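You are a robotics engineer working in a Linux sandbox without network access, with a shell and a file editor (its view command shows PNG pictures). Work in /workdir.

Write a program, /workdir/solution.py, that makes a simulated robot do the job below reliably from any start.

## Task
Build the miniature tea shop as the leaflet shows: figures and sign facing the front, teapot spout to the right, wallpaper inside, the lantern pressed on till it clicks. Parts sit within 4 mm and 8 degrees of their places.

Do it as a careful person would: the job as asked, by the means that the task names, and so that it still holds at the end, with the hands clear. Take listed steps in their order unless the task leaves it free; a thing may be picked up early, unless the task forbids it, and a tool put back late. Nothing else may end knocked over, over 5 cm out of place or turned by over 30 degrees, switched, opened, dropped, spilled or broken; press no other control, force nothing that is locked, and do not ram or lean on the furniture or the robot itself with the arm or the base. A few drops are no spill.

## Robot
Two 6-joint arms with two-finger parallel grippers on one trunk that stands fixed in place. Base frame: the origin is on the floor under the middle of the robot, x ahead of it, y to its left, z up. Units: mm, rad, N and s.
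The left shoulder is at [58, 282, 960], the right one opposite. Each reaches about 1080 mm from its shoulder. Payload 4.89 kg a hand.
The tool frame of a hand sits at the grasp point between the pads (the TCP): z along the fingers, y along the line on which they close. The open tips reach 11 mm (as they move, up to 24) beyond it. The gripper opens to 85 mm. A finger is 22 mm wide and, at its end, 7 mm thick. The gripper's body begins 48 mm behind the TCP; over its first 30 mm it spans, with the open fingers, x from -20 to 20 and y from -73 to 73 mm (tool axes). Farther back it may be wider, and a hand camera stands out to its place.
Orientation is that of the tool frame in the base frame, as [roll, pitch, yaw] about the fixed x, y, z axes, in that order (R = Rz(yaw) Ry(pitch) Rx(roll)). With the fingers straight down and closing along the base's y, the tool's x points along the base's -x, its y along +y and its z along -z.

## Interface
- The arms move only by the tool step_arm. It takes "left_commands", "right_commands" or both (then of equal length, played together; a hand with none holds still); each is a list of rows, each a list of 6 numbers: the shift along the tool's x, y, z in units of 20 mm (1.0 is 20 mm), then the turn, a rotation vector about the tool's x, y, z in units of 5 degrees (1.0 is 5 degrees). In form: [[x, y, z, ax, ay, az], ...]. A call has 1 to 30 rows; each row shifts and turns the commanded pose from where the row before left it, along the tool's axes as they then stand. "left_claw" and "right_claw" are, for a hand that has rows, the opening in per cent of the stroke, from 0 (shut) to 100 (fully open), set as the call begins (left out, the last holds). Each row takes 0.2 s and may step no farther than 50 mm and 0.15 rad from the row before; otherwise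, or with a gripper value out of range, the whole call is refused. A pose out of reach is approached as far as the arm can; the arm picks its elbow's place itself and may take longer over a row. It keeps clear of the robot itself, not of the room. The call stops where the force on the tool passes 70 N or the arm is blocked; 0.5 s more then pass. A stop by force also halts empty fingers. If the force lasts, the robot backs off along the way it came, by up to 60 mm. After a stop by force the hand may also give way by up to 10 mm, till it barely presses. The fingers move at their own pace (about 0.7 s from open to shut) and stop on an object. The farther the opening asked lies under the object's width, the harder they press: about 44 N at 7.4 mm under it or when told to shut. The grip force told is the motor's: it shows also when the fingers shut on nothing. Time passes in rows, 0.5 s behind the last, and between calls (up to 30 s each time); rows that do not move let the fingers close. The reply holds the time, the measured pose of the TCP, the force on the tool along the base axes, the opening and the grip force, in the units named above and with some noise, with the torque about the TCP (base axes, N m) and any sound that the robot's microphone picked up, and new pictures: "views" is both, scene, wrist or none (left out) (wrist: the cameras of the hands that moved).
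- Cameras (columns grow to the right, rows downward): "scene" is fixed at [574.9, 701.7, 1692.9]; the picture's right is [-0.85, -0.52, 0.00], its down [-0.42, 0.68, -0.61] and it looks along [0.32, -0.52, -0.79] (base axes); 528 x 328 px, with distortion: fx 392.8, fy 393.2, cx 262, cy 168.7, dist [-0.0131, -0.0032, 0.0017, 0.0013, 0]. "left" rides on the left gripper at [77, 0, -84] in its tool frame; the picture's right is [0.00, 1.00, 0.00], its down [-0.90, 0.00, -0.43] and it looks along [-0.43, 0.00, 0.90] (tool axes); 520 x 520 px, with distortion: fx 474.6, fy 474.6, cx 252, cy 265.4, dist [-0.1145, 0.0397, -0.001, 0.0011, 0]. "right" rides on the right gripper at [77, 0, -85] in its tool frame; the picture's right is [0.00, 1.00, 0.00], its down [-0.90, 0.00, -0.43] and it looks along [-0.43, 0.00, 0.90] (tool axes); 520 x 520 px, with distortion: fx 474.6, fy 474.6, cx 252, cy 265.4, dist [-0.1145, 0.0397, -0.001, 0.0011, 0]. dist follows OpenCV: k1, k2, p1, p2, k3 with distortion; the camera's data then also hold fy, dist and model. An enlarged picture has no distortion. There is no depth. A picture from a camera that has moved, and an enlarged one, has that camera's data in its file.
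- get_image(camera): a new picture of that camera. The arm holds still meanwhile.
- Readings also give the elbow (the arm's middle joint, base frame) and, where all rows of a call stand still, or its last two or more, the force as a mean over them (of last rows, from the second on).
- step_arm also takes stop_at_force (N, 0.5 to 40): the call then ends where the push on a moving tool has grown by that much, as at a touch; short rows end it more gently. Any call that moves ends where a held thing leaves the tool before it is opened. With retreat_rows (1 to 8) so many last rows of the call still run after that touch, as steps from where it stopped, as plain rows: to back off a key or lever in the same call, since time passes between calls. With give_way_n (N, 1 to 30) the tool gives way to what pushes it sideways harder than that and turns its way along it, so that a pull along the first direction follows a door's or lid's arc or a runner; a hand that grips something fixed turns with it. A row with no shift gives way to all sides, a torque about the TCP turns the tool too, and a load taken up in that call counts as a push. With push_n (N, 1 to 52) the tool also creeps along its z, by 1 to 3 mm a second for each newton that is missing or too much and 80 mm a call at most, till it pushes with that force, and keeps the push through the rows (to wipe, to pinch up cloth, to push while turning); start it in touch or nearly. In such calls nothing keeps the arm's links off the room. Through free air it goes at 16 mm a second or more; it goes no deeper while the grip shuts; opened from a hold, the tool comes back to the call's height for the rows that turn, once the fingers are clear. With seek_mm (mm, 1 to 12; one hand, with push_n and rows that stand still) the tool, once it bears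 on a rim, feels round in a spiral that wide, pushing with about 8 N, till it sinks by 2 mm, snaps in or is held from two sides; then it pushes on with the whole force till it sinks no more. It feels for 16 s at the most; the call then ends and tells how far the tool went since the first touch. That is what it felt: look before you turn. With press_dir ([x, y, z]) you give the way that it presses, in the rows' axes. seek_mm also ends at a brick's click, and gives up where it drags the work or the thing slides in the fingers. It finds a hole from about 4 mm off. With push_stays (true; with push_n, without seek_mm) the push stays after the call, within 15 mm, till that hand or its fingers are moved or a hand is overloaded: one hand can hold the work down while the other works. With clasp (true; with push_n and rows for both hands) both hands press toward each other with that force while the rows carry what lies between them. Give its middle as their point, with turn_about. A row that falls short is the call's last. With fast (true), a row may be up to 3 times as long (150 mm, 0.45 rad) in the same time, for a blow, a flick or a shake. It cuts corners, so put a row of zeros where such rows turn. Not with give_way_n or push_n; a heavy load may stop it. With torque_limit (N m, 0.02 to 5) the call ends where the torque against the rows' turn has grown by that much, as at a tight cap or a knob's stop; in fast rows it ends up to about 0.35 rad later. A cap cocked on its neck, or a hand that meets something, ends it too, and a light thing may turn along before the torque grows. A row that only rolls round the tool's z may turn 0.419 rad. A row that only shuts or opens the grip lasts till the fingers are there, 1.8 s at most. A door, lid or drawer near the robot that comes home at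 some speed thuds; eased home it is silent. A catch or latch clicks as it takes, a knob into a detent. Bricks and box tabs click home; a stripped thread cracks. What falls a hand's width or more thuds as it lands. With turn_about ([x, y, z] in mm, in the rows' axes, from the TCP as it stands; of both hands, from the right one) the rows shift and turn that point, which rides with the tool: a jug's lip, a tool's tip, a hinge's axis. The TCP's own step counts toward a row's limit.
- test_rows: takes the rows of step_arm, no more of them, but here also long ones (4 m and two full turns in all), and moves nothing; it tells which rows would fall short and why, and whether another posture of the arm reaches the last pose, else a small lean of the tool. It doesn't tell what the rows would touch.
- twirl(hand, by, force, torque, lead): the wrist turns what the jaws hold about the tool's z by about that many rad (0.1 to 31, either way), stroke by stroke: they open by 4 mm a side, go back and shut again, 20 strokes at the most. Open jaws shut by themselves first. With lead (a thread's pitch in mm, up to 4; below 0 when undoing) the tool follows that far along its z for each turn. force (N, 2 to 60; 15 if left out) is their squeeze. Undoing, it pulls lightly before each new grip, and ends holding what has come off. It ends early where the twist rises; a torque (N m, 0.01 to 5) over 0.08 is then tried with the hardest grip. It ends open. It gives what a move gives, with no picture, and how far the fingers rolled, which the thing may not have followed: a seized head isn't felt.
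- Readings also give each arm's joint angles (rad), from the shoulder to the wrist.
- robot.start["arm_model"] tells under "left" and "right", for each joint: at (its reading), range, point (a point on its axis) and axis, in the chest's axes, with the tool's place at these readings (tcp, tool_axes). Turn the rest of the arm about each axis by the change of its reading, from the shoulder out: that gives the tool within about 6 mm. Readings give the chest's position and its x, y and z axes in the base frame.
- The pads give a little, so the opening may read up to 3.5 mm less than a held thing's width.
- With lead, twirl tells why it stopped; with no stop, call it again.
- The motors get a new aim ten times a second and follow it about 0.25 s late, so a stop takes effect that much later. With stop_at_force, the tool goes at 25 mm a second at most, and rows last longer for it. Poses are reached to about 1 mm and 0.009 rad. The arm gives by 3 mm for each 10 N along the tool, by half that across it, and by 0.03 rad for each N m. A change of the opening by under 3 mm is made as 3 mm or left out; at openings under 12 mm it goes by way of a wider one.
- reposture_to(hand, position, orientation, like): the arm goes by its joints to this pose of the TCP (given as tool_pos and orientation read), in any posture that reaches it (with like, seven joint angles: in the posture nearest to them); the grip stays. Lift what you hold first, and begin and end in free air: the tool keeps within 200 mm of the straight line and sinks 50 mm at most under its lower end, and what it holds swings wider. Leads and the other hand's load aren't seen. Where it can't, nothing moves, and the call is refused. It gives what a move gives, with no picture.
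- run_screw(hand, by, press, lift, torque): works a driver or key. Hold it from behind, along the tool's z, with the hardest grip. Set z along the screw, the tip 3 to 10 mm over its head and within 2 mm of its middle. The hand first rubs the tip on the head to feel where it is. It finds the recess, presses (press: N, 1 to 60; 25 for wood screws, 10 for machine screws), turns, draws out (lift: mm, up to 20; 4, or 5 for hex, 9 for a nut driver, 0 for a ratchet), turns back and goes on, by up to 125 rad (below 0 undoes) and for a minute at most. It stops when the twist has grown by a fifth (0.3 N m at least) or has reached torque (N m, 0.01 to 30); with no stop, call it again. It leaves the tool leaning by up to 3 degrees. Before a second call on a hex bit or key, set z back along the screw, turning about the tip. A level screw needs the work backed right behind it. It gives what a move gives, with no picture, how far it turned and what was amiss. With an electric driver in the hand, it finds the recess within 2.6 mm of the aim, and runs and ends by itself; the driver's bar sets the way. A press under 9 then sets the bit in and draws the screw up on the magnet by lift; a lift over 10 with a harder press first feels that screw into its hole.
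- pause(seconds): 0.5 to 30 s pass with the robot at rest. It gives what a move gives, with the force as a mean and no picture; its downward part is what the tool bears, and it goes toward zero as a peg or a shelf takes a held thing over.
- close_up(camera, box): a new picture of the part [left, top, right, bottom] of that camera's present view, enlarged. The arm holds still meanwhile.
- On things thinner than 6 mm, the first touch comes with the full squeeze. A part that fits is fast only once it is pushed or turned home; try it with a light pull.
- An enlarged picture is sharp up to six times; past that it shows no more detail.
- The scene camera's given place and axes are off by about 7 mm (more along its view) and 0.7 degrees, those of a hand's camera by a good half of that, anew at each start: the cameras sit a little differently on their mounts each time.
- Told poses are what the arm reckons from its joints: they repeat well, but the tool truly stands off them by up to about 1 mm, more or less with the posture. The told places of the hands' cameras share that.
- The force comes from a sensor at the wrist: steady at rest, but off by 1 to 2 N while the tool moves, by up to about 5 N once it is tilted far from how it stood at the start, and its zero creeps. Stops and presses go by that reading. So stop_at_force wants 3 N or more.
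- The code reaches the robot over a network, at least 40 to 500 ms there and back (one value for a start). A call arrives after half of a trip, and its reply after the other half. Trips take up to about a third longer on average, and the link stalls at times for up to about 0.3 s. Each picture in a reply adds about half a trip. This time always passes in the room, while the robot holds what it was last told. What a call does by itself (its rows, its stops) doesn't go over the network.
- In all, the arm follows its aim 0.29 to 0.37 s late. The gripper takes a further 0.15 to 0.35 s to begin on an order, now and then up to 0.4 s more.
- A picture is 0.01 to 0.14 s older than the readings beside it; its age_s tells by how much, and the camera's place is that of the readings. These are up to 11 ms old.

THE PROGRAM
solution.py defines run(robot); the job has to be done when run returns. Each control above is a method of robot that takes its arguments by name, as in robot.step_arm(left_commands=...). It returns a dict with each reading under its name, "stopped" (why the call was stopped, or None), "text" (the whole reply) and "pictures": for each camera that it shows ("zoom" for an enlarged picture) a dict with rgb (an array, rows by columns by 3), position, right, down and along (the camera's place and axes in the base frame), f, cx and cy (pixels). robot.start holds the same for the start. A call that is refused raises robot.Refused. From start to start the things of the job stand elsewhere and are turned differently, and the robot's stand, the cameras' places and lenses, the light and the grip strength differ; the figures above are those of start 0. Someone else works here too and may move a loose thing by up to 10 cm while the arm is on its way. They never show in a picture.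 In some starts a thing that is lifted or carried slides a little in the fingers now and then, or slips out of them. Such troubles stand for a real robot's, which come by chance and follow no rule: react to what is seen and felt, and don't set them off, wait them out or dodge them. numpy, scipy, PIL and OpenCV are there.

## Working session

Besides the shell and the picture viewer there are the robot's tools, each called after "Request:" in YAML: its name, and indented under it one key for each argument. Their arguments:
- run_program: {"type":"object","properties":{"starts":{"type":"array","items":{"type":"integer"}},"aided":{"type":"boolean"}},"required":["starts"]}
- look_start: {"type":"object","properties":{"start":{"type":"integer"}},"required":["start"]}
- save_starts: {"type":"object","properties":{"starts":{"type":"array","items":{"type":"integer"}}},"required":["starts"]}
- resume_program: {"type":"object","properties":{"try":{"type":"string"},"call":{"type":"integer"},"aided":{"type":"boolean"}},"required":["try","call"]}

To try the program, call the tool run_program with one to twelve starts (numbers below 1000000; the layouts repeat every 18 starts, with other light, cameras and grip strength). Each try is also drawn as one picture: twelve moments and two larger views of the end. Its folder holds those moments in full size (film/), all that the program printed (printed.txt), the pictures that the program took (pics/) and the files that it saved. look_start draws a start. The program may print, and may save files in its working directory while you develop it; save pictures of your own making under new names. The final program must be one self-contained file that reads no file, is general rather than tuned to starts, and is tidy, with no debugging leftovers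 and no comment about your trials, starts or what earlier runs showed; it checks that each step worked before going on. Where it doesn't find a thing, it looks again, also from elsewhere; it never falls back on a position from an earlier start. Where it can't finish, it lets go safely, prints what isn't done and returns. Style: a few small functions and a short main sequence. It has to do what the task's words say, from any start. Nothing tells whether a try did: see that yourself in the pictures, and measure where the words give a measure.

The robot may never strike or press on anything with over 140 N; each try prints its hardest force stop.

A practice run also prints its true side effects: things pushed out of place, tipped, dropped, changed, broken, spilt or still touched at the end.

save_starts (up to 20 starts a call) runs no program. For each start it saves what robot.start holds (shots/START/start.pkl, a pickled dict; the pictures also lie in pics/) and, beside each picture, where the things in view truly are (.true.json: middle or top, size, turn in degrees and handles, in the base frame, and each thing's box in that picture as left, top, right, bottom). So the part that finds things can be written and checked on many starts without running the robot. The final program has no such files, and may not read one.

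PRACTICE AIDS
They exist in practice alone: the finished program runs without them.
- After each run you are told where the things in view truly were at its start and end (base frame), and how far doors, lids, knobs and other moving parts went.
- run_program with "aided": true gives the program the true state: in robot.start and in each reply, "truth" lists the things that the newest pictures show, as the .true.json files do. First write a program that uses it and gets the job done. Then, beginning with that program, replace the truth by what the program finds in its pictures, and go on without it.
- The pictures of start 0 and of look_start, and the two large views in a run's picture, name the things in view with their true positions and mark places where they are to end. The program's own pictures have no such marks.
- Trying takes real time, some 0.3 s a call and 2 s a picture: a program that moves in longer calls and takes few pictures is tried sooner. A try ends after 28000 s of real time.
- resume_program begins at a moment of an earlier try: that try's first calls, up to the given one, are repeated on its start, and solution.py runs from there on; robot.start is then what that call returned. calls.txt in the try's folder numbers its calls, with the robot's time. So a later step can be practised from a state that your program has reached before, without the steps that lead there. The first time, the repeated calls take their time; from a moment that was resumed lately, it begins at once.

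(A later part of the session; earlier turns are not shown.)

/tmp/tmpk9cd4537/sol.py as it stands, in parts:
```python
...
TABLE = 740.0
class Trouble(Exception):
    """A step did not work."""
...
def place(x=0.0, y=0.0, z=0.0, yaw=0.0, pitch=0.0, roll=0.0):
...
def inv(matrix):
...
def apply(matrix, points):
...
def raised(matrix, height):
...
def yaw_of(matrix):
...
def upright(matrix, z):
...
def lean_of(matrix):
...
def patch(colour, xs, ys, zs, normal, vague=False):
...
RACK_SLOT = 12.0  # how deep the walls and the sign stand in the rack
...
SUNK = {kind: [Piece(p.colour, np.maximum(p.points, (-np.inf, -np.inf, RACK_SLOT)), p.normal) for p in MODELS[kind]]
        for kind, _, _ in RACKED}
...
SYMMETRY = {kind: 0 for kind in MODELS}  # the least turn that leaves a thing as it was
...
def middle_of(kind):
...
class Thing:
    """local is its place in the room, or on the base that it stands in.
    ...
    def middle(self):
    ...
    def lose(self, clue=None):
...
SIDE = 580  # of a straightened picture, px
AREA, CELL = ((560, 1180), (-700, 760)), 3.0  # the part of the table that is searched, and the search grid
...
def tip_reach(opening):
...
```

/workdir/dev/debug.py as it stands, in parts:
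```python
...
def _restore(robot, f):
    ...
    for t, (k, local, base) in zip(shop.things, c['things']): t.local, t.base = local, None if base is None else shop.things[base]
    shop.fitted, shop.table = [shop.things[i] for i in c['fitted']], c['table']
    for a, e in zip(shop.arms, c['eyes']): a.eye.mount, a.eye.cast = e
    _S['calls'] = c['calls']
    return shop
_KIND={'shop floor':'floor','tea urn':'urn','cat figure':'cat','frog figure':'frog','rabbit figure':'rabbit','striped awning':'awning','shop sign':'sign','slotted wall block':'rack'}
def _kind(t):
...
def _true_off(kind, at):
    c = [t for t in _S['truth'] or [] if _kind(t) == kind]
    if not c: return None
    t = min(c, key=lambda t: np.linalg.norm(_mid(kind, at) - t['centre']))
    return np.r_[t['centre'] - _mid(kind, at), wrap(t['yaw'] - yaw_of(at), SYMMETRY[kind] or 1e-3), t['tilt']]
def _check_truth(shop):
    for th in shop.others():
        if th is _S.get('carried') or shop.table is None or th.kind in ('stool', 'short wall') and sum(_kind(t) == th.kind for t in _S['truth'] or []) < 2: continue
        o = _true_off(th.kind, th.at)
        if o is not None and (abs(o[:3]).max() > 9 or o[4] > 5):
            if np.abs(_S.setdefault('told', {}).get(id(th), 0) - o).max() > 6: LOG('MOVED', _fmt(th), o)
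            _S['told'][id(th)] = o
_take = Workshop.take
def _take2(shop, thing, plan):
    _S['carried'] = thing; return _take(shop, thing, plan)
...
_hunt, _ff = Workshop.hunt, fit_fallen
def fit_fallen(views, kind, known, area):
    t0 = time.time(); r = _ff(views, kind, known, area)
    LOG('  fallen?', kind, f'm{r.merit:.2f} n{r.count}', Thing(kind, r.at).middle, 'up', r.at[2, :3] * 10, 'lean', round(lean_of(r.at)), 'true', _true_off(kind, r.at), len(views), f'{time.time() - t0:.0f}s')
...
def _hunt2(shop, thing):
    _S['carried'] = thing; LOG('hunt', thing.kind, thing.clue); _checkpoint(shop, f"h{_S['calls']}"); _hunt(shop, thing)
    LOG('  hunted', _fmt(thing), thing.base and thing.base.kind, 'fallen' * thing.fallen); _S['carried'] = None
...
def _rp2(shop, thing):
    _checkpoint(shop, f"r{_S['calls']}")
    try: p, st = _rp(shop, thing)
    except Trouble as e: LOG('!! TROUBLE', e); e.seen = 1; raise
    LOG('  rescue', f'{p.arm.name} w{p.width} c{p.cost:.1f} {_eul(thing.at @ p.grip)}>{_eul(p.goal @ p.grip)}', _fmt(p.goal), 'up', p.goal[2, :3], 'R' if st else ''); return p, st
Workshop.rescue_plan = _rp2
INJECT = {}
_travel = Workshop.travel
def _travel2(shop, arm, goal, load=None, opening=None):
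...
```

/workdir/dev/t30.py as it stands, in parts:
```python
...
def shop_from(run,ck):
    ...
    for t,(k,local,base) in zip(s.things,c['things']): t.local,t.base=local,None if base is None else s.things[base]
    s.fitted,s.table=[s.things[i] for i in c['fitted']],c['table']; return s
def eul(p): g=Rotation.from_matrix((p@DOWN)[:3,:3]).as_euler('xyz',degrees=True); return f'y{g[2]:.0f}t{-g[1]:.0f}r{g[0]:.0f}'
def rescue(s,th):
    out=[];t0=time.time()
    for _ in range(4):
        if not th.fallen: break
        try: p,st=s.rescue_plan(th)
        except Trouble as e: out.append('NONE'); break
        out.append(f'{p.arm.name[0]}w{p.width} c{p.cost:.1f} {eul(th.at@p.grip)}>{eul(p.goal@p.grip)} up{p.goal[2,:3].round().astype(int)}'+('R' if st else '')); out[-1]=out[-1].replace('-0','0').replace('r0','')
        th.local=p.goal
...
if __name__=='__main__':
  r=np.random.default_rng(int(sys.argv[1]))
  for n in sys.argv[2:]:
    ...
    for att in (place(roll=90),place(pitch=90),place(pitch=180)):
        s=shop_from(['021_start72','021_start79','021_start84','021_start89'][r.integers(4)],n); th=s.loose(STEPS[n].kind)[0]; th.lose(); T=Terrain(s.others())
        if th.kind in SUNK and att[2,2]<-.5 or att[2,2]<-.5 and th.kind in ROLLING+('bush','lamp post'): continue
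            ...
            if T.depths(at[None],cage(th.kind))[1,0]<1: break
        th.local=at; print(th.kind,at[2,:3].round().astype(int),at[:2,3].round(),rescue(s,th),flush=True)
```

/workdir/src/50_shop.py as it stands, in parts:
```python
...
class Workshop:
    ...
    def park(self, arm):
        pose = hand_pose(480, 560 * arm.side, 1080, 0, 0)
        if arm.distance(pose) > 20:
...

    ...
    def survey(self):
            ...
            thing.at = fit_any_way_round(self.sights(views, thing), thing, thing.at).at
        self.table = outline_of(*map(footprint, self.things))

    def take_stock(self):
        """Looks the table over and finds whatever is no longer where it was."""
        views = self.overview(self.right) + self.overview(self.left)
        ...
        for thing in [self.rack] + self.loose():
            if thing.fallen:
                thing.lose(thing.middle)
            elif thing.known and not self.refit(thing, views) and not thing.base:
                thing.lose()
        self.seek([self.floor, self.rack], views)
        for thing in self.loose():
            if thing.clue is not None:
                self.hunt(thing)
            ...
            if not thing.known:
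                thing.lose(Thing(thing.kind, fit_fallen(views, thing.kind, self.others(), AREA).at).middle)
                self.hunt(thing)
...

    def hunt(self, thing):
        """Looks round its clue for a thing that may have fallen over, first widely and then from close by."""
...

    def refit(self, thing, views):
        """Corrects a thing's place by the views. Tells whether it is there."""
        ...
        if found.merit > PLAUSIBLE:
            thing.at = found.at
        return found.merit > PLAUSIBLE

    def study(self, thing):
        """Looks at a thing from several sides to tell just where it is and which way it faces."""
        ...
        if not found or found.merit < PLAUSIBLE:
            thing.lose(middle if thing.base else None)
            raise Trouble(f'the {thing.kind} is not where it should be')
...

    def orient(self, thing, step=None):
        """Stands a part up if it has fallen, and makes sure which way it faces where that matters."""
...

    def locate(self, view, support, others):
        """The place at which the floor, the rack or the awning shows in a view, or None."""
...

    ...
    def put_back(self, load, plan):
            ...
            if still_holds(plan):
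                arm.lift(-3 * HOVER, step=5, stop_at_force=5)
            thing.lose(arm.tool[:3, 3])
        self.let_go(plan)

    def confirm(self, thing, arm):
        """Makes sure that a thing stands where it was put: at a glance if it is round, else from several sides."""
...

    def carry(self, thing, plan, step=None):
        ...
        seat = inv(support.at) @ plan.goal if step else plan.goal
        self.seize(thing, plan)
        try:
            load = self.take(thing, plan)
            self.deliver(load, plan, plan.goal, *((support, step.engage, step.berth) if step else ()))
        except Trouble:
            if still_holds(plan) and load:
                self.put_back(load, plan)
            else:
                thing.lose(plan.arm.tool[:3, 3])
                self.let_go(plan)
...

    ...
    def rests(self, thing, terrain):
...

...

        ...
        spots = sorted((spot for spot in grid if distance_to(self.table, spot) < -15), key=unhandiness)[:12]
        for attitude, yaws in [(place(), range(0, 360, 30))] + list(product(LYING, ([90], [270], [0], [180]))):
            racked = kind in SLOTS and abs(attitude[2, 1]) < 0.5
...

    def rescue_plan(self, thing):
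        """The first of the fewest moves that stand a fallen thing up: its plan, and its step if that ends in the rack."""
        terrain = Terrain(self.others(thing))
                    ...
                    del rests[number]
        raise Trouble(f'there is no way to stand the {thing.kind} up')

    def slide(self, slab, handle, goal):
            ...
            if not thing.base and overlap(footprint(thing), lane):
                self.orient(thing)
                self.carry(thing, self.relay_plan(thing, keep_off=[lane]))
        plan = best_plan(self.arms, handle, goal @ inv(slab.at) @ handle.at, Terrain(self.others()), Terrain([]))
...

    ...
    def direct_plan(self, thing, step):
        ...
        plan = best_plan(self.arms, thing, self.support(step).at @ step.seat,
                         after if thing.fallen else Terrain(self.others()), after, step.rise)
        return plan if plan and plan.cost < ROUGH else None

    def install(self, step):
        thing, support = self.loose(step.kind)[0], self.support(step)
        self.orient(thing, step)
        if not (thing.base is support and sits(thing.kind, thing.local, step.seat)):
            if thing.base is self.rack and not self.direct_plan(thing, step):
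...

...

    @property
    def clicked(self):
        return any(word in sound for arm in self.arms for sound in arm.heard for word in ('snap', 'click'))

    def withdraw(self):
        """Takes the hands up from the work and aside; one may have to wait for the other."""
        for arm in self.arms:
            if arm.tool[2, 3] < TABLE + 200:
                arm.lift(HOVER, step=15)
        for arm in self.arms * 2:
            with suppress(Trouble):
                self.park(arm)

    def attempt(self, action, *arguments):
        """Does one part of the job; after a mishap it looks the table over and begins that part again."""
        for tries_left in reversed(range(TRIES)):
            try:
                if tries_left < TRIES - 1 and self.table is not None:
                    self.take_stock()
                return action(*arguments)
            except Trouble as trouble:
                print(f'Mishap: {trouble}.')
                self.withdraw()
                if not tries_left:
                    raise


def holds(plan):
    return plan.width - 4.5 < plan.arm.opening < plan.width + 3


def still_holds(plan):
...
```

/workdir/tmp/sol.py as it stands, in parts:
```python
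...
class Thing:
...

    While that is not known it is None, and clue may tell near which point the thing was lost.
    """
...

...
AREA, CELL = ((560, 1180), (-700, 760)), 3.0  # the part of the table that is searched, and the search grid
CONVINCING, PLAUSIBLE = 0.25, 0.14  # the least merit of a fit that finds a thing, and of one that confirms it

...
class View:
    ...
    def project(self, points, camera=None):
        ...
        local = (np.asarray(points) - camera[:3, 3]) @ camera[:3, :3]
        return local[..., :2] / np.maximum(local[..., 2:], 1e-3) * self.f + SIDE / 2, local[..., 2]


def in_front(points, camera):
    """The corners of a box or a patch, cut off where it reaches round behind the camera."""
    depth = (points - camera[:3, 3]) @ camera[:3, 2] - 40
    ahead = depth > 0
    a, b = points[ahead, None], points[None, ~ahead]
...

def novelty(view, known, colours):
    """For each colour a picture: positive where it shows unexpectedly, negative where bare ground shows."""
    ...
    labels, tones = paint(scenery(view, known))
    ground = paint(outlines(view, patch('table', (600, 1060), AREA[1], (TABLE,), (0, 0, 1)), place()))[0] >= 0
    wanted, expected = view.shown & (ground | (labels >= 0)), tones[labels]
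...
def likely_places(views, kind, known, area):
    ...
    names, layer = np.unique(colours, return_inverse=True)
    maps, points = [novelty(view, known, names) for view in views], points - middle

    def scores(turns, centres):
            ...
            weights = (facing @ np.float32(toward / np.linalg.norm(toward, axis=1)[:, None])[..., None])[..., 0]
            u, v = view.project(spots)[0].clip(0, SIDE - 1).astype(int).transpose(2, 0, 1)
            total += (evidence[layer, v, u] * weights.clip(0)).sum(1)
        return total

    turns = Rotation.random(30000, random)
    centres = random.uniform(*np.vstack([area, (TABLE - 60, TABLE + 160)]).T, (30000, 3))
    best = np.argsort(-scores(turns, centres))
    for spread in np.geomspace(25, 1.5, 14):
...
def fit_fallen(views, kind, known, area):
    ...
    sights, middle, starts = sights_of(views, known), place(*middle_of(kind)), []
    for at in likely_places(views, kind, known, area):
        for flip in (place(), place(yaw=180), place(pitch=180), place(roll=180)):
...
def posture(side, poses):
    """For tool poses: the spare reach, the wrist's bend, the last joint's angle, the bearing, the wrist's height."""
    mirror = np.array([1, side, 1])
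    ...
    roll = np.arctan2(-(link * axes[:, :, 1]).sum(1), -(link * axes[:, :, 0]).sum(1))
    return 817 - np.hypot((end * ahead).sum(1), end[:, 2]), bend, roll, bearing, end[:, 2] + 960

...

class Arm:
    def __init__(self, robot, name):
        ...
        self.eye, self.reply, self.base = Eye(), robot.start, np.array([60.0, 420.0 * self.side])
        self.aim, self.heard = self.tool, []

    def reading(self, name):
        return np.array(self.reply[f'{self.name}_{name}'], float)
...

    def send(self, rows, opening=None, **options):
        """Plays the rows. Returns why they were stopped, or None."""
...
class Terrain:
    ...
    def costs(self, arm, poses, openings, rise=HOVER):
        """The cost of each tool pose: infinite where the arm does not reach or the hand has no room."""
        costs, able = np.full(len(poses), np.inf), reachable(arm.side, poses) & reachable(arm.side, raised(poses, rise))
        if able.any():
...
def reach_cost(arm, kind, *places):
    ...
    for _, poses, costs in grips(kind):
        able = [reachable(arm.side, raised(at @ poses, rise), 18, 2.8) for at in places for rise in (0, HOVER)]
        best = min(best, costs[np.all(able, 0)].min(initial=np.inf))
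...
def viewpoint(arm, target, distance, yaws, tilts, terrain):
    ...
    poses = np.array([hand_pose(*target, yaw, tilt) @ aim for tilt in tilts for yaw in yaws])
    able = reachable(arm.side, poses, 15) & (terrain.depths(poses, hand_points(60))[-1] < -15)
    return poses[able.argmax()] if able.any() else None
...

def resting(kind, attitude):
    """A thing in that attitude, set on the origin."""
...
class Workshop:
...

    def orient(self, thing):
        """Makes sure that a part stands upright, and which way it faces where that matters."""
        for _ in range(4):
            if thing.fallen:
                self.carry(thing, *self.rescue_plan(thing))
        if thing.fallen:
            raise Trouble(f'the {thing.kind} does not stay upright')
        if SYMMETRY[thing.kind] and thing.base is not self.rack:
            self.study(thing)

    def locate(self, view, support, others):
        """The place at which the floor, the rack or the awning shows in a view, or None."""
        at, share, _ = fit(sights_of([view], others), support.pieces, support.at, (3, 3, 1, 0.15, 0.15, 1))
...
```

View /workdir/tmp/a.png

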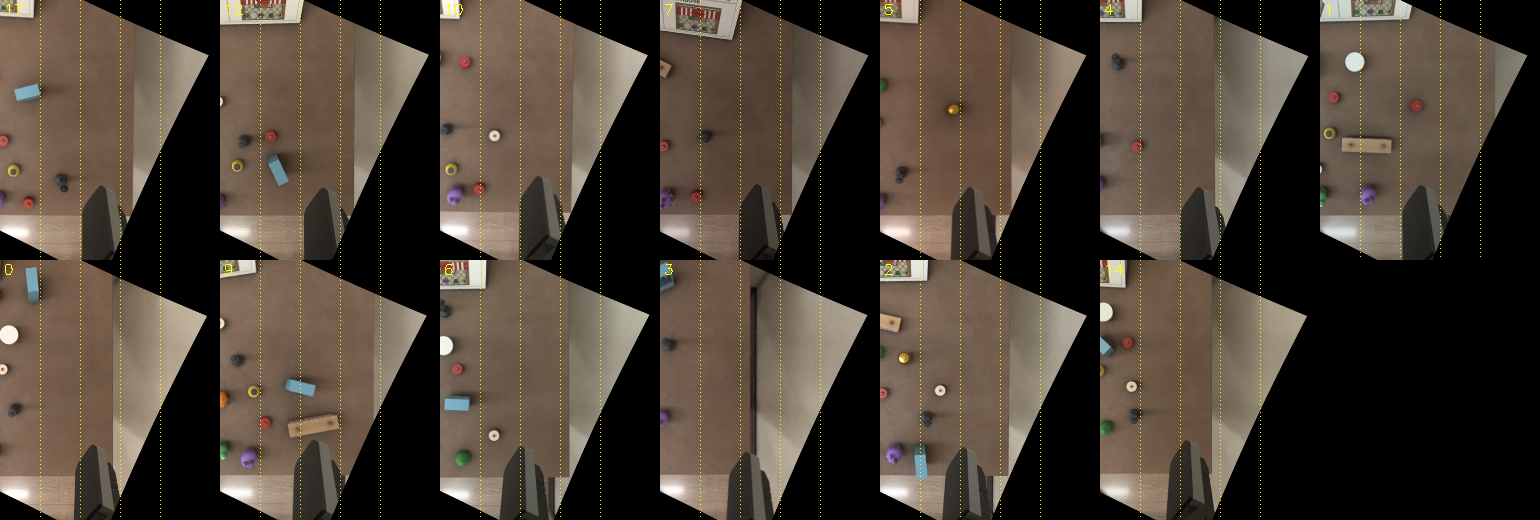

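```bash
cd /workdir/dev
python - <<'EOF'
from ed import *
# --- swing limit
rep('''    """For tool poses: the spare reach, the wrist's bend, the last joint's angle, the bearing, the wrist's height."""''',
    '''    """For tool poses: the spare reach, the wrist's bend, the last joint's angle, the bearing, the forearm's end."""''')
span('''    return 817 - np.hypot((end * ahead)''','''class Arm:''','''    out = (end * ahead).sum(1)
    return 817 - np.hypot(out, end[:, 2]), bend, roll, bearing, np.c_[420 + out * ahead[:, 1], 960 + end[:, 2]]


''')
rep('''        self.aim, self.heard = self.tool, []
''','''        self.aim, self.heard = self.tool, []
        self.swing = 640.0  # how far to its side the forearm may go, since the table may stand by a wall
''')
rep('''    def send(self, rows''','''    def reaches(self, poses, spare=8.0, roll_limit=2.92):
        reach, bend, roll, _, end = posture(self.side, poses)
        return ((reach > spare) & (reach < 600) & (bend > 0.35) & (np.abs(roll) < roll_limit)
                & (end[:, 0] < self.swing) & (end[:, 1] > TABLE + 115))

    def send(self, rows''')
rep("reachable(arm.side, poses) & reachable(arm.side, raised(poses, rise))","arm.reaches(poses) & arm.reaches(raised(poses, rise))")
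rep("reachable(arm.side, raised(at @ poses, rise), 18, 2.8)","arm.reaches(raised(at @ poses, rise), 18, 2.8)")
rep("reachable(arm.side, poses, 15)","arm.reaches(poses, 15)")
rep("hand_pose(480, 560 * arm.side, 1080, 0, 0)","hand_pose(480, 540 * arm.side, 1080, 0, 0)")
rep('''        self.table = outline_of(*map(footprint, self.things))
''','''        self.table = outline_of(*map(footprint, self.things))
        for arm in self.arms:
            arm.swing = max(arm.swing, (self.table[:, 1] * arm.side).max() + 225)
''')
# --- hunt
rep('''    While that is not known it is None, and clue may tell near which point the thing was lost.''','''    While that is not known it is None, and clue may tell at which place the thing was lost.''')
rep('''def novelty(view, known, colours):''','''def novelty(view, known, colours, area):''')
rep('''patch('table', (600, 1060), AREA[1], (TABLE,), (0, 0, 1)), place()))[0] >= 0''','''patch('table', (600, 1060), area[1] + (-50, 50), (TABLE,), None), place()))[0] >= 0''')
rep("novelty(view, known, names) for","novelty(view, known, names, area) for")
rep('''            u, v = view.project(spots)[0].clip(0, SIDE - 1).astype(int).transpose(2, 0, 1)
            total += (evidence[layer, v, u] * weights.clip(0)).sum(1)
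''','''            total += (evidence[(layer, *view.pixels(spots))] * weights.clip(0)).sum(1)
''')
rep('''    centres = random.uniform(*np.vstack([area, (TABLE - 60, TABLE + 160)]).T, (30000, 3))
''','''    centres = random.uniform(*np.vstack([area, (TABLE, TABLE + 160)]).T, (400000, 3))
    shown = sum(evidence.max(0)[view.pixels(centres)] for view, evidence in zip(views, maps))
    centres = centres[np.argsort(-shown)[np.geomspace(100, len(centres), len(turns)).astype(int) - 100]]
''')
rep('''* self.f + SIDE / 2, local[..., 2]
''','''* self.f + SIDE / 2, local[..., 2]

    def pixels(self, points):
        """The rows and the columns at which points show."""
        u, v = np.moveaxis(self.project(points)[0].clip(0, SIDE - 1).astype(int), -1, 0)
        return v, u
''')
rep('''def fit_fallen(views, kind, known, area):
    """The best fit in an area for a thing that may lie or lean in any way."""''','''def fit_fallen(views, kind, known, area, *guesses):
    """The best fit in an area, or at a guess, for a thing that may lie or lean in any way."""''')
rep("for at in likely_places(views, kind, known, area):","for at in (*guesses, *likely_places(views, kind, known, area)):")
rep('''CONVINCING, PLAUSIBLE = 0.25, 0.14  # the least merit of a fit that finds a thing, and of one that confirms it''',
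    '''CONVINCING, TRACED, PLAUSIBLE = 0.25, 0.21, 0.14  # the least merit to find a thing, a fallen one, to confirm it''')
span('''    def hunt(self, thing):''','''    def refit(''','''    @property
    def area(self):
        return np.c_[self.table.min(0) - 40, self.table.max(0) + 40]

    def hunt(self, thing):
        """Looks round its clue for a thing that may have fallen over, first widely and then from close by."""
        at, views = thing.clue, []
        thing.lose()
        for distance, scope in ((360, 160), (viewing_distance(thing.kind), 60)):
            spot = apply(at, middle_of(thing.kind)).clip(*np.vstack([self.area, (TABLE, TABLE + 70)]).T)
            views += self.views_of(self.nearest_arm(spot), spot, distance, (0, -120, 120, -180, -60, 60), 4)
            area = np.add.outer(spot[:2], (-scope, scope)).clip(self.area[:, :1], self.area[:, 1:])
            found = views and fit_fallen(views, thing.kind, self.others(), area, at)
            if not found or found.merit < TRACED:
                return
            at = thing.local = found.at
        self.lodge(thing)

    def lodge(self, thing):
        """Notes whether a thing that was found stands on the table, in the rack or at the level of its seat."""
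        at, thin = thing.at, thing.kind in SUNK
        levels = [(self.support(step), step.seat[2, 3], 3 if thin else 8) for step in STEPS if step.kind == thing.kind]
        for base, level, lean in levels + [(self.rack, -RACK_SLOT, 25)] * thin + [(None, TABLE, 8)]:
            if base and not (base.known and distance_to(footprint(base), at[:2, 3]) < 0):
                continue
            local = inv(base.at) @ at if base else at
            if lean_of(local) < lean and abs(local[2, 3] - level) < 3:
                askew = base is self.rack and lean_of(local) > 2
                thing.local, thing.base = local if askew else upright(local, level), base

''')
rep('''            at = thing.local = found.at
        self.lodge(thing)
''','''            at = found.at
        thing.at = at
        self.lodge(thing)
''')
rep('''            if thing.fallen:
                thing.lose(thing.middle)''','''            if thing.fallen:
                thing.lose(thing.at)''')
rep("thing.lose(Thing(thing.kind, fit_fallen(views, thing.kind, self.others(), AREA).at).middle)","thing.lose(fit_fallen(views, thing.kind, self.others(), self.area).at)")
rep("thing.lose(middle if thing.base else None)","thing.lose(thing.at if thing.base else None)")
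rep('''                arm.lift(-3 * HOVER, step=5, stop_at_force=5)
            thing.lose(arm.tool[:3, 3])''','''                arm.lift(-3 * HOVER, step=5, stop_at_force=5)
            thing.lose(arm.tool @ load.held)''')
rep("thing.lose(plan.arm.tool[:3, 3])","thing.lose(plan.arm.tool @ inv(plan.grip))")
rep('''            thing.lose(thing.middle)
            self.hunt(thing)
            if not thing.known:
                raise Trouble(f'the {thing.kind} is not where it was put')
            return
''','''            return self.trace(thing, arm)
''')
rep('''                thing.lose(thing.middle)
                raise''','''                thing.lose(thing.at)
                raise''')
rep('''    def confirm(self, thing, arm):''','''    def trace(self, thing, arm):
        """Finds out just how a thing lies that the arm has left."""
        self.travel(arm, raised(arm.aim, 100))
        thing.lose(thing.at)
        self.hunt(thing)
        if not thing.known:
            raise Trouble(f'the {thing.kind} is not where it was put')

    def confirm(self, thing, arm):''')
span('''    def orient(self, thing, step=None):''','''    def locate(''','''    def orient(self, thing):
        """Stands a part up if it has fallen, and makes sure which way it faces where that matters."""
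        for _ in range(6):
            if thing.fallen:
                rescue = self.rescue_plan(thing)
                self.carry(thing, *rescue) if rescue else self.shove(thing)
        if thing.fallen:
            raise Trouble(f'the {thing.kind} does not stay upright')
        if SYMMETRY[thing.kind] and thing.base is not self.rack:
            self.study(thing)

''')
rep('''                self.carry(thing, *rescue) if rescue else self.shove(thing)
''','''                if rescue:
                    self.carry(thing, *rescue)
                else:
                    self.shove(thing)
''')
rep("        self.orient(thing, step)\n","        self.orient(thing)\n")
rep("after if thing.fallen else Terrain(self.others()), after","after if lean_of(thing.at) > 2 else Terrain(self.others()), after")
rep('''        raise Trouble(f'there is no way to stand the {thing.kind} up')
''','''        return None

    def shove(self, thing):
        """Pushes a thing with the shut finger tips to where it can be picked up."""
        arm, start, shift = shoving_plan(self.arms, thing, self.others(thing))
        self.park(self.partner(arm))
        self.travel(arm, raised(start, 30), opening=0)
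        if not arm.go(start, step=5, stop_at_force=5):
            arm.go(shift @ start, step=5, stop_at_force=5)
            thing.at = shift @ thing.at
        self.trace(thing, arm)
''')
rep('''        """The first of the fewest moves that stand a fallen thing up: its plan, and its step if that ends in the rack."""''',
    '''        """The first of the fewest moves that stand a fallen thing up: a plan, and a step if it goes into the rack."""''')
rep('''def resting(kind, attitude):''','''def shoving_plan(arms, thing, others):
    """The arm, its place to begin at and the shift that push a fallen thing to where it is easiest to pick up."""
    before, terrain, best = Terrain(others + [thing]), Terrain(others), (np.inf, None)
    turns = np.array([hand_pose(0, 0, 0, yaw, tilt) @ place(z=-tip_reach(0))
                      for yaw in range(0, 360, 15) for tilt in TILTS])
    turns[:, 2, 3] += 2 + 11 * np.abs(turns[:, 2, 0])
    for bearing, distance in product(range(0, 360, 30), (50, 100)):
        frame = place(*thing.middle[:2], 0, bearing)
        shifts = np.array([frame @ place(x) @ inv(frame) for x in np.linspace(0, distance, 6)])
        depths = terrain.depths(shifts @ thing.at, cage(thing.kind))[0]
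        if depths.max() > max(depths[0], 0) + 2 or (shifts[-1] @ frame)[0, 3] < AREA[0][0] + 120:
            continue
        x, y, z = apply(inv(frame) @ thing.at, skin(thing.kind, 6000)[0]).T
        rear = x[np.abs(y) < 8].min()
        height = max(TABLE, z[(np.abs(y) < 8) & (x < rear + 4)].min())
        starts = frame @ place(rear - 22, 0, height) @ turns
        options = pickups(arms, Thing(thing.kind, shifts[-1] @ thing.at), terrain)
        ease = min(costs.min(initial=np.inf) for *_, costs in options) + distance / 100
        for arm in arms if ease < best[0] else []:
            costs = np.max([before.costs(arm, starts, (0,))] + [terrain.costs(arm, s @ starts, (0,)) for s in shifts], 0)
            costs += ease + slant_costs(starts)
            if costs.min() < best[0]:
                best = (costs.min(), (arm, starts[costs.argmin()], shifts[-1]))
    if not best[1]:
        raise Trouble(f'there is no way to get at the {thing.kind}')
    return best[1]


def resting(kind, attitude):''')
# seize: a thing in the rack that is not met as expected is hunted
rep('''        self.seize(thing, plan)
        try:
            load = self.take(thing, plan)''','''        try:
            self.seize(thing, plan)
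        except Trouble:
            if thing.base:
                thing.lose(thing.at)
            raise
        try:
            load = self.take(thing, plan)''')
sub(D,'''def fit_fallen(views, kind, known, area):
    t0 = time.time(); r = _ff(views, kind, known, area)''','''def fit_fallen(views, kind, known, area, *g):
    t0 = time.time(); r = _ff(views, kind, known, area, *g)''')
sub(D,"LOG('hunt', thing.kind, thing.clue)","LOG('hunt', thing.kind, apply(thing.clue, middle_of(thing.kind)))")
between(D,"    try: p, st = _rp(shop, thing)","    LOG('  rescue'","    r = _rp(shop, thing)\n    if not r: return LOG('  rescue NONE')\n    p, st = r\n")
sub(D,"    _S['calls'] = c['calls']\n","    _S['calls'] = c['calls']\n    for a in shop.arms: a.swing = max(a.swing, (shop.table[:, 1] * a.side).max() + 225)\n")
sub(D,"INJECT = {}\n","""_sp = shoving_plan
def shoving_plan(*a):
    r = _sp(*a); LOG('  rescue shove', r[0].name, _fmt(r[1]), _eul(r[1]), r[2][:2, 3]); return r
INJECT = {}
""")
sub('/workdir/dev/t30.py',"c['table']; return s","c['table']\n    for a in s.arms: a.swing=max(a.swing,(s.table[:,1]*a.side).max()+225)\n    return s")
sub('/workdir/dev/t30.py',"""        try: p,st=s.rescue_plan(th)
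        except Trouble as e: out.append('NONE'); break
""","""        r=s.rescue_plan(th)
        if not r:
            try: a,p,sh=shoving_plan(s.arms,th,s.others(th))
            except Trouble: out.append('NONE'); break
            out.append(f'shove {a.name[0]} {eul(p)} {sh[:2,3].round()}'); th.local=sh@th.local; continue
        p,st=r
""")
sub('/workdir/dev/t30.py',"for _ in range(4):","for _ in range(6):")
EOF
grep -n "reachable\|\.middle" ../src/*.py debug.py dry.py t8.py | cut -c1-150
cat > t33.py <<'EOF'
from t30 import *
import re
for run in sys.argv[1:]:
    L=open(run_dir(run)+'/log.txt').read().split('\n'); last=None
    for i,l in enumerate(L):
        m=re.search(r'\[(\d+)\|.*\] +hunt ([a-z ]+) \[(.*)\]',l)
        if not m: continue
        kind,clue=m[2],np.array(m[3].split(),float); j=next(k for k in range(i,len(L)) if 'fallen?' in L[k] or k==len(L)-1)
        ids=[int(x) for x in re.findall(r'pic v(\d+)',' '.join(L[i:j]))]
        if 'fallen?' not in L[j] or clue[1]<-550: continue
        ref=np.array(re.search(r'\[([^]|]*)\] up',L[j])[1].split(),float)
        if last is not None and np.abs(ref-last).max()<3: continue
        last=ref; vs=[vload(run,k) for k in ids]; t0=time.time()
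        f=fit_fallen(vs,kind,vs[0].things,np.add.outer(clue[:2],(-160,160)))
        print(run,m[1],kind,f'm{f.merit:.2f} n{f.count}',(Thing(kind,f.at).middle-ref).round(),re.search(r'm\d\S+ n\d+',L[j])[0],f'{time.time()-t0:.0f}s',flush=True)
EOF
python t33.py 023_start79 023_start84 > /tmp/o1 2>&1 & python t33.py 024 025 > /tmp/o2 2>&1; wait; cat /tmp/o1 /tmp/o2
```

```text
../src/45_rescue.py:85:        frame = place(*thing.middle[:2], 0, bearing)
../src/50_shop.py:461:            return (max(0, np.linalg.norm(arm.base - spot) - 760) / 50 + np.linalg.norm(spot - thing.middle[:2]) / 400
debug.py:169:    LOG('  fallen?', kind, f'm{r.merit:.2f} n{r.count}', Thing(kind, r.at).middle, 'up', r.at[2, :3] * 10, 'lean', round(lean_of(r.at)), 
023_start79 165 counter m0.35 n756 [-0.  0. -0.] m0.35 n759 5s
023_start79 286 short wall m0.38 n603 [-0. -0.  0.] m0.38 n602 4s
023_start84 146 counter m0.45 n795 [ 0. -0. -0.] m0.46 n802 5s
023_start84 206 counter m0.20 n416 [ 3. -4.  8.] m0.22 n454 5s
023_start84 249 counter m0.12 n238 [-1.  2. -3.] m0.08 n166 5s
024 636 short wall m0.37 n1517 [0. 0. 0.] m0.37 n1513 4s
024 674 short wall m0.35 n1304 [-0. -0.  0.] m0.35 n1298 3s
024 726 short wall m0.39 n735 [-0. -0. -0.] m0.38 n731 5s
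024 776 short wall m0.36 n931 [-0. -0.  0.] m0.35 n927 5s
025 742 sign m0.36 n937 [0. 0. 0.] m0.36 n941 5s
025 785 sign m0.38 n371 [ 0. -0. -0.] m0.38 n370 4s
025 831 sign m0.33 n487 [-0. -0.  0.] m0.33 n487 4s
025 883 sign m0.41 n497 [-0. -0.  0.] m0.41 n496 4s
025 929 sign m0.30 n370 [  80. -209.  -18.] m0.05 n28 4s
```

```bash
cd /workdir/dev; cat > t34.py <<'EOF'
from t30 import *
vs=[vload('023_start84',k) for k in range(60,68)]; th=[t for t in vload('023_start84',68).things if t.kind=='counter'][0]
f=fit_fallen(vs,'counter',vs[0].things,np.add.outer(th.middle[:2],(-60,60)),th.at); print(f.merit,f.count,f.at[2],Thing('counter',f.at).middle); th.local=f.at
mont([crop(v,draw(v,[th]),th.middle,75,out=370) for v in vs[4:]]+[crop(v,draw(v,[]),th.middle,75,out=370) for v in vs[4:]],4)
EOF
python t34.py
```

```text
0.29699248120300753 1580 [ -0.     0.99   0.13 751.17] [ 826.04 -147.88  753.8 ]
```

View /workdir/tmp/a.png

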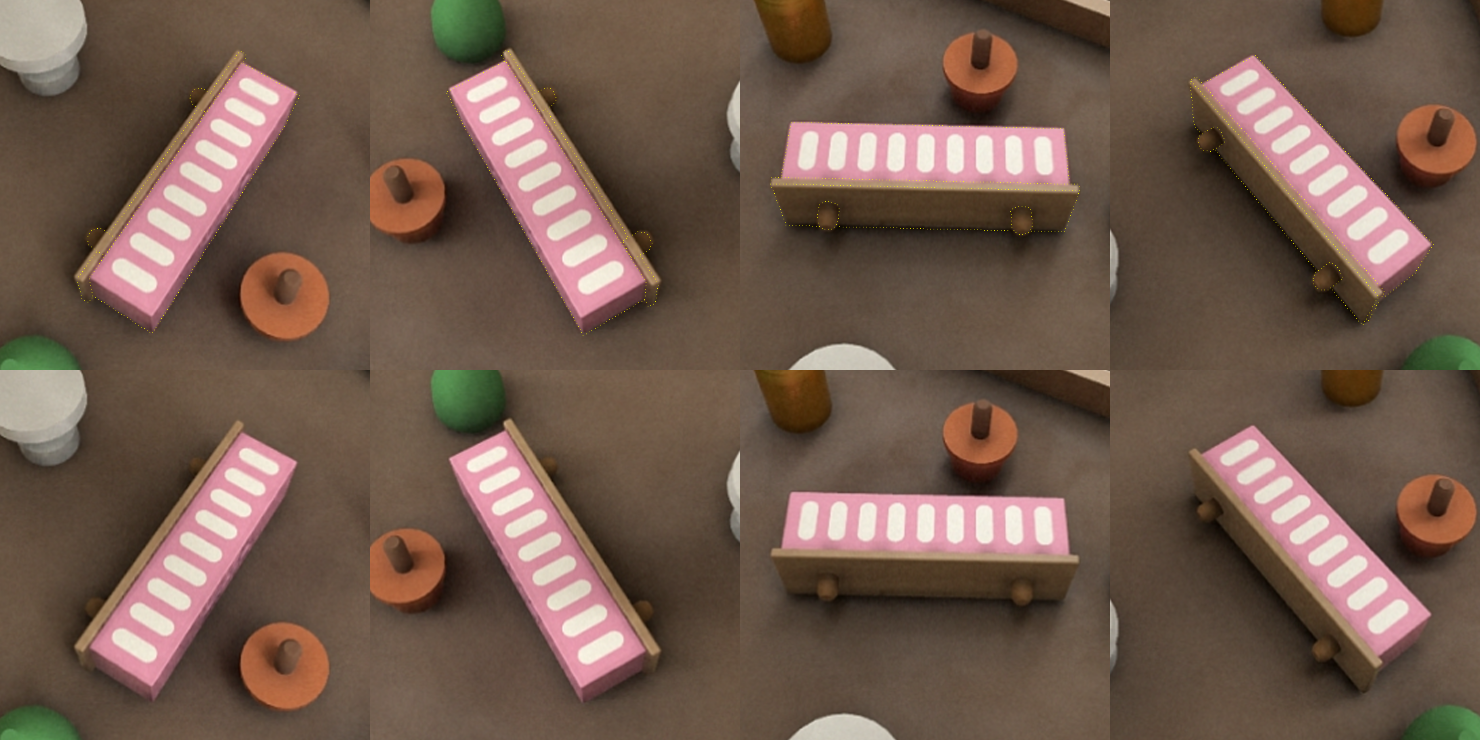

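```bash
cd /workdir/dev; python - <<'EOF'
from ed import *
rep("for distance, scope in ((360, 160), (viewing_distance(thing.kind), 60)):","for distance, scope, least in ((360, 160, PLAUSIBLE), (viewing_distance(thing.kind), 60, TRACED)):")
rep("found.merit < TRACED:","found.merit < least:")
EOF
cat > t31.py <<'EOF'
from t30 import *
s=shop_from('024','r793'); th=[t for t in s.loose('short wall') if t.fallen][0]
print(rescue(s,th))
EOF
python t31.py; (python t30.py 1 19 19 19 16 16 17 17 3 3 > /tmp/o1 2>&1 &  python t30.py 2 19 19 16 17 16 17 15 15 18 18 2 2 > /tmp/o2 2>&1; wait); cat /tmp/o1 /tmp/o2 | sed 's/ y-\?[0-9]*t-\?[0-9]*\(r-\?[0-9]*\)\?>y-\?[0-9]*t-\?[0-9]*//g; s/up\[[-0-9 ]*\]//g' | cut -c1-200
```

```text
shove l y180t-20r0 [-50.   0.] | lw68 c0.9 y-88t-1>y0t0 up[ 0 -1  0] | lw68 c4.3 y0t30>y158t-60 up[0 0 1]R 4s
sign [0 1 0] [972.  86.] lw44 c3.9  | lw44 c8.6 R | lw5 c2.9 R 6s
sign [-1  0  0] [763. 210.] lw5 c0.1 R | lw5 c2.8 R 5s
sign [0 1 0] [903. 104.] shove l y105t-12r0 [50. 87.] | lw44 c2.3  | lw44 c6.8 R | lw5 c2.6 R 9s
sign [-1  0  0] [894. 287.] lw5 c0.5 R | lw5 c3.5 R 3s
sign [0 1 0] [717. 369.] lw44 c8.6 R | lw5 c2.9 R 4s
sign [-1  0  0] [690. 402.] lw5 c3.8 R 2s
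short wall [0 1 0] [967. 158.] shove l y120t-20r0 [   0. -100.] | rw68 c4.7  | lw68 c3.8 R 2s
short wall [-1  0  0] [727. 220.] lw8 c0.8 R | lw8 c4.1 R 2s
short wall [0 1 0] [1039.  128.] shove l y150t-20r0 [-50. -87.] | lw68 c1.1  | lw68 c3.8 R 3s
short wall [-1  0  0] [972. -10.] lw8 c1.2 R | lw8 c4.3 R 3s
short wall [0 1 0] [970.   2.] lw68 c5.3 R 0s
short wall [-1  0  0] [776. 221.] lw8 c1.0 R | lw8 c3.6 R 2s
short wall [0 1 0] [916.  60.] lw68 c2.3  | lw68 c0.5  | lw68 c4.8 R 3s
short wall [-1  0  0] [962. 225.] shove l y-0t20r0 [ 0. 50.] | shove l y120t-12r-0 [  0. -50.] | shove l y-0t20r0 [ 0. 50.] | shove l y120t-12r-0 [  0. -50.] | shove l y-0t20r0 [ 0. 50.] | shove l y12
counter [0 1 0] [816. 351.] lw31 c2.7  | lw30 c3.2  9s
counter [-1  0  0] [ 803. -244.] rw30 c2.7  3s
counter [ 0  0 -1] [ 760. -102.] rw30 c2.6  | lw30 c3.0  11s
counter [0 1 0] [ 847. -264.] lw31 c3.2  | rw30 c2.7  12s
counter [-1  0  0] [947. 148.] lw31 c0.9  | lw30 c3.0  11s
counter [ 0  0 -1] [970. 184.] shove l y150t-20r0 [-43. -25.] | lw30 c3.9  | rw30 c3.1  16s
sign [0 1 0] [758. 385.] lw44 c0.7  | lw44 c6.8 R | lw5 c2.6 R 9s
sign [-1  0  0] [896. 207.] lw5 c0.1 R | lw5 c2.6 R 4s
sign [0 1 0] [798. 247.] lw44 c0.7  | lw44 c6.8 R | lw5 c2.6 R 8s
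sign [-1  0  0] [797. 412.] lw5 c3.6 R 2s
short wall [0 1 0] [757. 264.] NONE 1s
short wall [-1  0  0] [941. 194.] shove l y135t-12r-0 [ 25. -43.] | shove l y120t-28r0 [ 25. -43.] | shove l y120t-35r0 [ 25. -43.] | NONE 21s
short wall [0 1 0] [755. 237.] lw68 c2.3  | lw68 c3.8  | lw68 c4.8 R 3s
short wall [-1  0  0] [909.  69.] shove l y90t-42r0 [  0. -50.] | shove l y180t-28r0 [ 43. -25.] | shove l y150t-35r0 [-25. -43.] | shove l y150t-28r0 [-25. -43.] | shove r y-150t-12r0 [25. 43.] | sho
short wall [0 1 0] [975. 107.] lw68 c1.1  | lw68 c4.8 R 2s
short wall [-1  0  0] [1003.  270.] lw8 c4.2 R 1s
short wall [0 1 0] [934. -23.] lw68 c4.7 R 0s
short wall [-1  0  0] [997. 222.] shove l y120t-28r0 [-25. -43.] | shove l y90t-42r0 [  0. -50.] | shove l y180t-20r0 [ 25. -43.] | shove l y135t-35r0 [-25. -43.] | shove l y120t-35r0 [-25. -43.] | sh
long wall [0 1 0] [1000.   57.] NONE 0s
long wall [-1  0  0] [910.  91.] shove l y-45t20r0 [50.  0.] | shove l y-45t28r0 [  0. -50.] | shove l y-30t28r-0 [  0. -50.] | shove l y135t-42r0 [-25. -43.] | shove l y135t-42r0 [-25. -43.] | shove 
long wall [0 1 0] [1013.   -1.] NONE 0s
long wall [-1  0  0] [896. 259.] NONE 5s
awning [0 1 0] [699. 245.] lw10 c3.6  | rw52 c4.5  14s
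awning [-1  0  0] [869. 189.] rw52 c4.7  1s
awning [ 0  0 -1] [698. 404.] lw52 c3.4  | lw52 c3.3  9s
awning [0 1 0] [930.  58.] rw10 c2.0  | rw10 c3.6  | lw52 c4.4  38s
awning [-1  0  0] [883. 235.] lw10 c1.6  | rw52 c4.7  9s
awning [ 0  0 -1] [954. 215.] NONE 0s
dresser [0 1 0] [ 750. -207.] rw73 c3.7  | lw24 c2.6  13s
dresser [-1  0  0] [879. 147.] lw73 c0.1  | lw24 c2.6  9s
dresser [ 0  0 -1] [ 880. -184.] rw24 c2.6  | rw24 c2.6  10s
dresser [0 1 0] [ 819. -212.] rw52 c2.9  2s
dresser [-1  0  0] [ 813. -323.] rw24 c2.7  3s
dresser [ 0  0 -1] [899. 179.] lw24 c2.7  | rw24 c2.6  9s
```

```bash
cd /workdir/dev; cat > t31.py <<'EOF'
from t30 import *
for run,xy,yaw in (('021_start72',(962,225),20),('021_start79',(941,194),60),('021_start84',(997,222),120),('021_start89',(960,200),170)):
  s=shop_from(run,17); th=s.loose('short wall')[0]; th.lose(); T=Terrain(s.others())
  th.local=place(*xy,TABLE,yaw)@resting('short wall',place(pitch=90)); print(run,s.rack.at[:2,3].round(),round(yaw_of(s.rack.at)),rescue(s,Thing('short wall',th.local)))
  opt=pickups(s.arms,th,T)
  for a,w,p,c in opt:
    if (c<np.inf).any(): print('  ',a.name,w,sorted({eul(q) for q in (th.at@p)[c<np.inf]}))
  print('  ',[(len(g),(lambda p:p and round(p.cost,1))(turning_plan(opt,g,T))) for g,r in s.rests(th,T)][:9])
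EOF
python t31.py | cut -c1-260
```

```text
021_start72 [889. 421.] -101 NONE 8s
   left 8 ['y-160t-0r0', 'y-160t-15r0', 'y-160t-30r0', 'y20t0r0', 'y20t15r0']
   [(6, None), (0, None), (0, None), (3, np.float64(1.8)), (3, np.float64(0.6)), (0, None), (0, None), (3, None), (3, None)]
021_start79 [876. 401.] -90 NONE 12s
   right 8 ['y-120t-30r0', 'y-120t-45r0']
   left 8 ['y-120t-0r0', 'y-120t-15r0', 'y-120t-30r0', 'y-120t-45r0', 'y60t0r0', 'y60t15r-0', 'y60t30r0', 'y60t45r0']
   [(6, None), (0, None), (0, None), (3, np.float64(1.1)), (3, np.float64(0.8)), (0, None), (0, None), (3, None), (3, None)]
021_start84 [891. 400.] -96 NONE 11s
   left 8 ['y-60t15r0', 'y-60t30r0', 'y-60t45r0', 'y-60t60r0', 'y120t-15r0', 'y120t-30r-0', 'y120t-45r-0', 'y120t-60r0']
   [(6, np.float64(3.1)), (0, None), (0, None), (3, np.float64(1.2)), (3, None), (0, None), (0, None), (3, None), (3, None)]
021_start89 [886. 419.] -112 NONE 7s
   left 8 ['y-10t-0r0', 'y-10t15r0', 'y-10t30r0', 'y-10t45r0']
   [(6, np.float64(3.0)), (0, None), (0, None), (3, np.float64(0.7)), (3, np.float64(1.9)), (0, None), (0, None), (3, None), (3, None)]
```

```bash
cd /workdir/dev; sed -i "s/rescue(s,Thing('short wall',th.local)))/rescue(s,th)); th.local=place(*xy,TABLE,yaw)@resting('short wall',place(pitch=90))/" t31.py; cat >> t31.py <<'EOF'
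  for g,r in list(s.rests(th,T))[3:5]:
    for at in g:
      opt=pickups(s.arms,Thing(th.kind,at),T); up=next(s.rests(th,T))[0]
      print('    ',at[:2,3].round(),sorted({eul(q) for a,w,p,c in opt for q in (at@p)[c<np.inf]}),(lambda p:p and round(p.cost,1))(turning_plan(opt,up,T)))
  break
EOF
python t31.py | cut -c1-260
```

```text
021_start72 [889. 421.] -101 lw8 c1.8 y20t0>y-101t0 up[-1  0  0]R | lw8 c2.8 y79t30>y-101t-60 up[0 0 1]R 3s
   [(6, None), (0, None), (0, None), (3, None), (3, None), (0, None), (0, None), (3, None), (3, None)]
     [971. 536.] ['y-101t-15r0', 'y-101t-30r0', 'y-101t-45r0', 'y-101t-60r0', 'y-101t0r0', 'y79t-0r0', 'y79t15r0', 'y79t30r0', 'y79t45r0', 'y79t60r0'] 2.8
     [960. 477.] ['y-101t-15r0', 'y-101t-30r0', 'y-101t-45r0', 'y-101t0r0', 'y79t-0r0', 'y79t15r0', 'y79t30r0', 'y79t45r0'] 2.8
     [949. 418.] ['y-101t-15r0', 'y-101t-30r0', 'y-101t-45r0', 'y-101t0r0', 'y-101t15r0', 'y79t-0r0', 'y79t-15r0', 'y79t15r0', 'y79t30r0', 'y79t45r0'] 2.8
     [947. 403.] ['y-101t-0r0', 'y-101t-15r0', 'y-101t-30r0', 'y-101t-45r0', 'y-101t-60r0', 'y79t0r0', 'y79t15r0', 'y79t30r0', 'y79t45r0', 'y79t60r0'] None
     [936. 344.] ['y-101t-0r0', 'y-101t-15r0', 'y-101t-30r0', 'y-101t-45r0', 'y79t0r0', 'y79t15r0', 'y79t30r0', 'y79t45r0'] None
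     [925. 285.] ['y-101t-0r0', 'y-101t-15r0', 'y-101t-30r0', 'y-101t-45r0', 'y-101t15r0', 'y79t-15r0', 'y79t0r0', 'y79t15r0', 'y79t30r0', 'y79t45r0'] None
```

```bash
cd /workdir/dev; sed -i "s/th.local=at; print(th.kind/th.local=at; pickle.dump((run,n,at),open(f'\/tmp\/case_{sys.argv[1]}_{len(done)}.pkl','wb')); done.append(1); print(len(done)-1,th.kind/; s/s=shop_from(\['021_start72','021_start79','021_start84','021_start89'\]\[r.integers(4)\],n)/run=['021_start72','021_start79','021_start84','021_start89'][r.integers(4)]; s=shop_from(run,n)/; s/  r=np.random.default_rng(int(sys.argv\[1\]))/  r=np.random.default_rng(int(sys.argv[1])); done=[]/" t30.py
sed -i 's/^def rescue(s,th):/def rescue(s,th):\n    if os.environ.get("NO"): return ""/' t30.py
NO=1 python t30.py 2 19 19 16 17 16 17 >/dev/null; cat > t31.py <<'EOF'
from t30 import *
for k in sys.argv[1:]:
  run,n,at=load(f'/tmp/case_{k}.pkl'); s=shop_from(run,n); th=s.loose(STEPS[n].kind)[0]; th.lose(); T=Terrain(s.others()); th.local=at
  print(run,n,s.rack.at[:2,3].round(),round(yaw_of(s.rack.at)),th.middle,at[:3,2])
  R=list(s.rests(th,T))
  def show(at,pre):
    opt=pickups(s.arms,Thing(th.kind,at),T); print(pre,sorted({a.name[0]+eul(q).replace('r-0','').replace('r0','') for a,w,p,c in opt for q in (at@p)[c<np.inf]})[:14])
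    P=[turning_plan(opt,g,T) for g,r in R]; print(pre,[(i,round(float(p.cost),1)) for i,p in enumerate(P) if p],[len(g) for g,r in R][:9]); return P
  for p in show(at,''):
    if p: show(p.goal,'   ')
EOF
python t31.py 2_4 2_5 2_7 2_11 | cut -c1-230
```

```text
021_start84 16 [891. 400.] -96 [765.2 331.8 744. ] [0.12 0.99 0.  ]
 []
 [] [6, 0, 0, 3, 3, 0, 0, 3, 3]
021_start84 16 [891. 400.] -96 [975.92 135.36 774.  ] [ 0.51 -0.86  0.  ]
 ['ly-59t15', 'ly-59t30', 'ly-59t45', 'ly121t-15', 'ly121t-30', 'ly121t-45']
 [(4, 1.3)] [6, 0, 0, 3, 3, 0, 0, 3, 3]
    ['ly-96t-0', 'ly-96t-15', 'ly-96t-30', 'ly-96t-45', 'ly84t0', 'ly84t15', 'ly84t30', 'ly84t45']
    [(3, 2.3), (4, 1.2)] [6, 0, 0, 3, 3, 0, 0, 3, 3]
021_start89 17 [886. 419.] -112 [949.36 123.42 774.  ] [0.59 0.81 0.  ]
 ['ly-126t-30', 'ly-126t-45', 'ly54t30', 'ry-126t-30', 'ry54t30']
 [(4, 1.6)] [6, 0, 0, 3, 3, 0, 0, 3, 3]
    ['ly-112t-0', 'ly-112t-15', 'ly-112t-30', 'ly-112t-45', 'ly-112t-60', 'ly68t0', 'ly68t15', 'ly68t30', 'ly68t45', 'ly68t60']
    [(4, 0.4)] [6, 0, 0, 3, 3, 0, 0, 3, 3]
021_start89 17 [886. 419.] -112 [970.39 159.31 774.  ] [-0.4  -0.92  0.  ]
 []
 [] [6, 0, 0, 3, 3, 0, 0, 3, 3]
```

```bash
cd /workdir/dev; python - <<'EOF'
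from ed import *
span('''        for attitude, yaws in [(place(), range''','''    def rescue_plan(''','''        attitudes = [(place(), range(0, 360, 30))] + list(product(LYING, ([90], [270], [0], [180])))
        for racked, (attitude, yaws) in product((True, False), attitudes):
            if racked and kind in SLOTS and abs(attitude[2, 1]) < 0.5:
                stands = [self.rack.at @ place(x, y, 0, yaw) for x, y in SLOTS[kind] for yaw in yaws if yaw in ALONG]
            elif not racked and (kind not in SLOTS or lean_of(attitude)):
                stands = [place(*spot, TABLE, yaw) for spot in spots for yaw in yaws]
            else:
                continue
            goals = np.reshape(stands, (-1, 4, 4)) @ resting(kind, attitude)
            yield raised(goals[terrain.depths(goals, cage(kind))[2] < 1], -RACK_SLOT * racked), racked

''')
rep('''    for bearing, distance in product(range(0, 360, 30), (50, 100)):
        frame = place(*thing.middle[:2], 0, bearing)
''','''    x, y, _ = thing.at[:3, np.abs(thing.at[2, :3]).argmin()]
    level = place(*thing.middle[:2], 0, np.degrees(np.arctan2(y, x)))
    for bearing, distance in product(range(0, 360, 30), (25, 60, 110, 170)):
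        frame = level @ place(yaw=bearing)
''')
rep("for x in np.linspace(0, distance, 6)])","for x in np.linspace(0, distance, 8)])")
EOF
cat > t31.py <<'EOF'
from t30 import *
for k in sys.argv[1:]:
  run,n,at=load(f'/tmp/case_{k}.pkl'); s=shop_from(run,n); th=s.loose(STEPS[n].kind)[0]; th.lose(); th.local=at; print(k,rescue(s,th),flush=True)
EOF
python t31.py 2_4 2_5 2_7 2_11 | cut -c1-330
```

```text
2_4 shove l y-97t0r0 [ -3. -25.] | lw68 c4.9 y83t-15>y90t-15 up[0 1 0] | lw68 c4.8 y90t-30>y-6t60 up[0 0 1]R 5s
2_5 lw8 c1.0 y121t-15>y-90t-15 up[-1  0  0] | lw8 c3.6 y-90t30>y-96t-60 up[0 0 1]R 5s
2_7 rw8 c1.7 y-126t-30>y-90t-30 up[-1  0  0] | lw8 c3.1 y-90t30>y-112t-60 up[0 0 1]R 7s
2_11 shove l y142t-12r0 [  3. -25.] | rw8 c2.9 y-113t-45>y90t-45 up[-1  0  0] | lw8 c3.1 y-90t30>y-112t-60 up[0 0 1]R 11s
```

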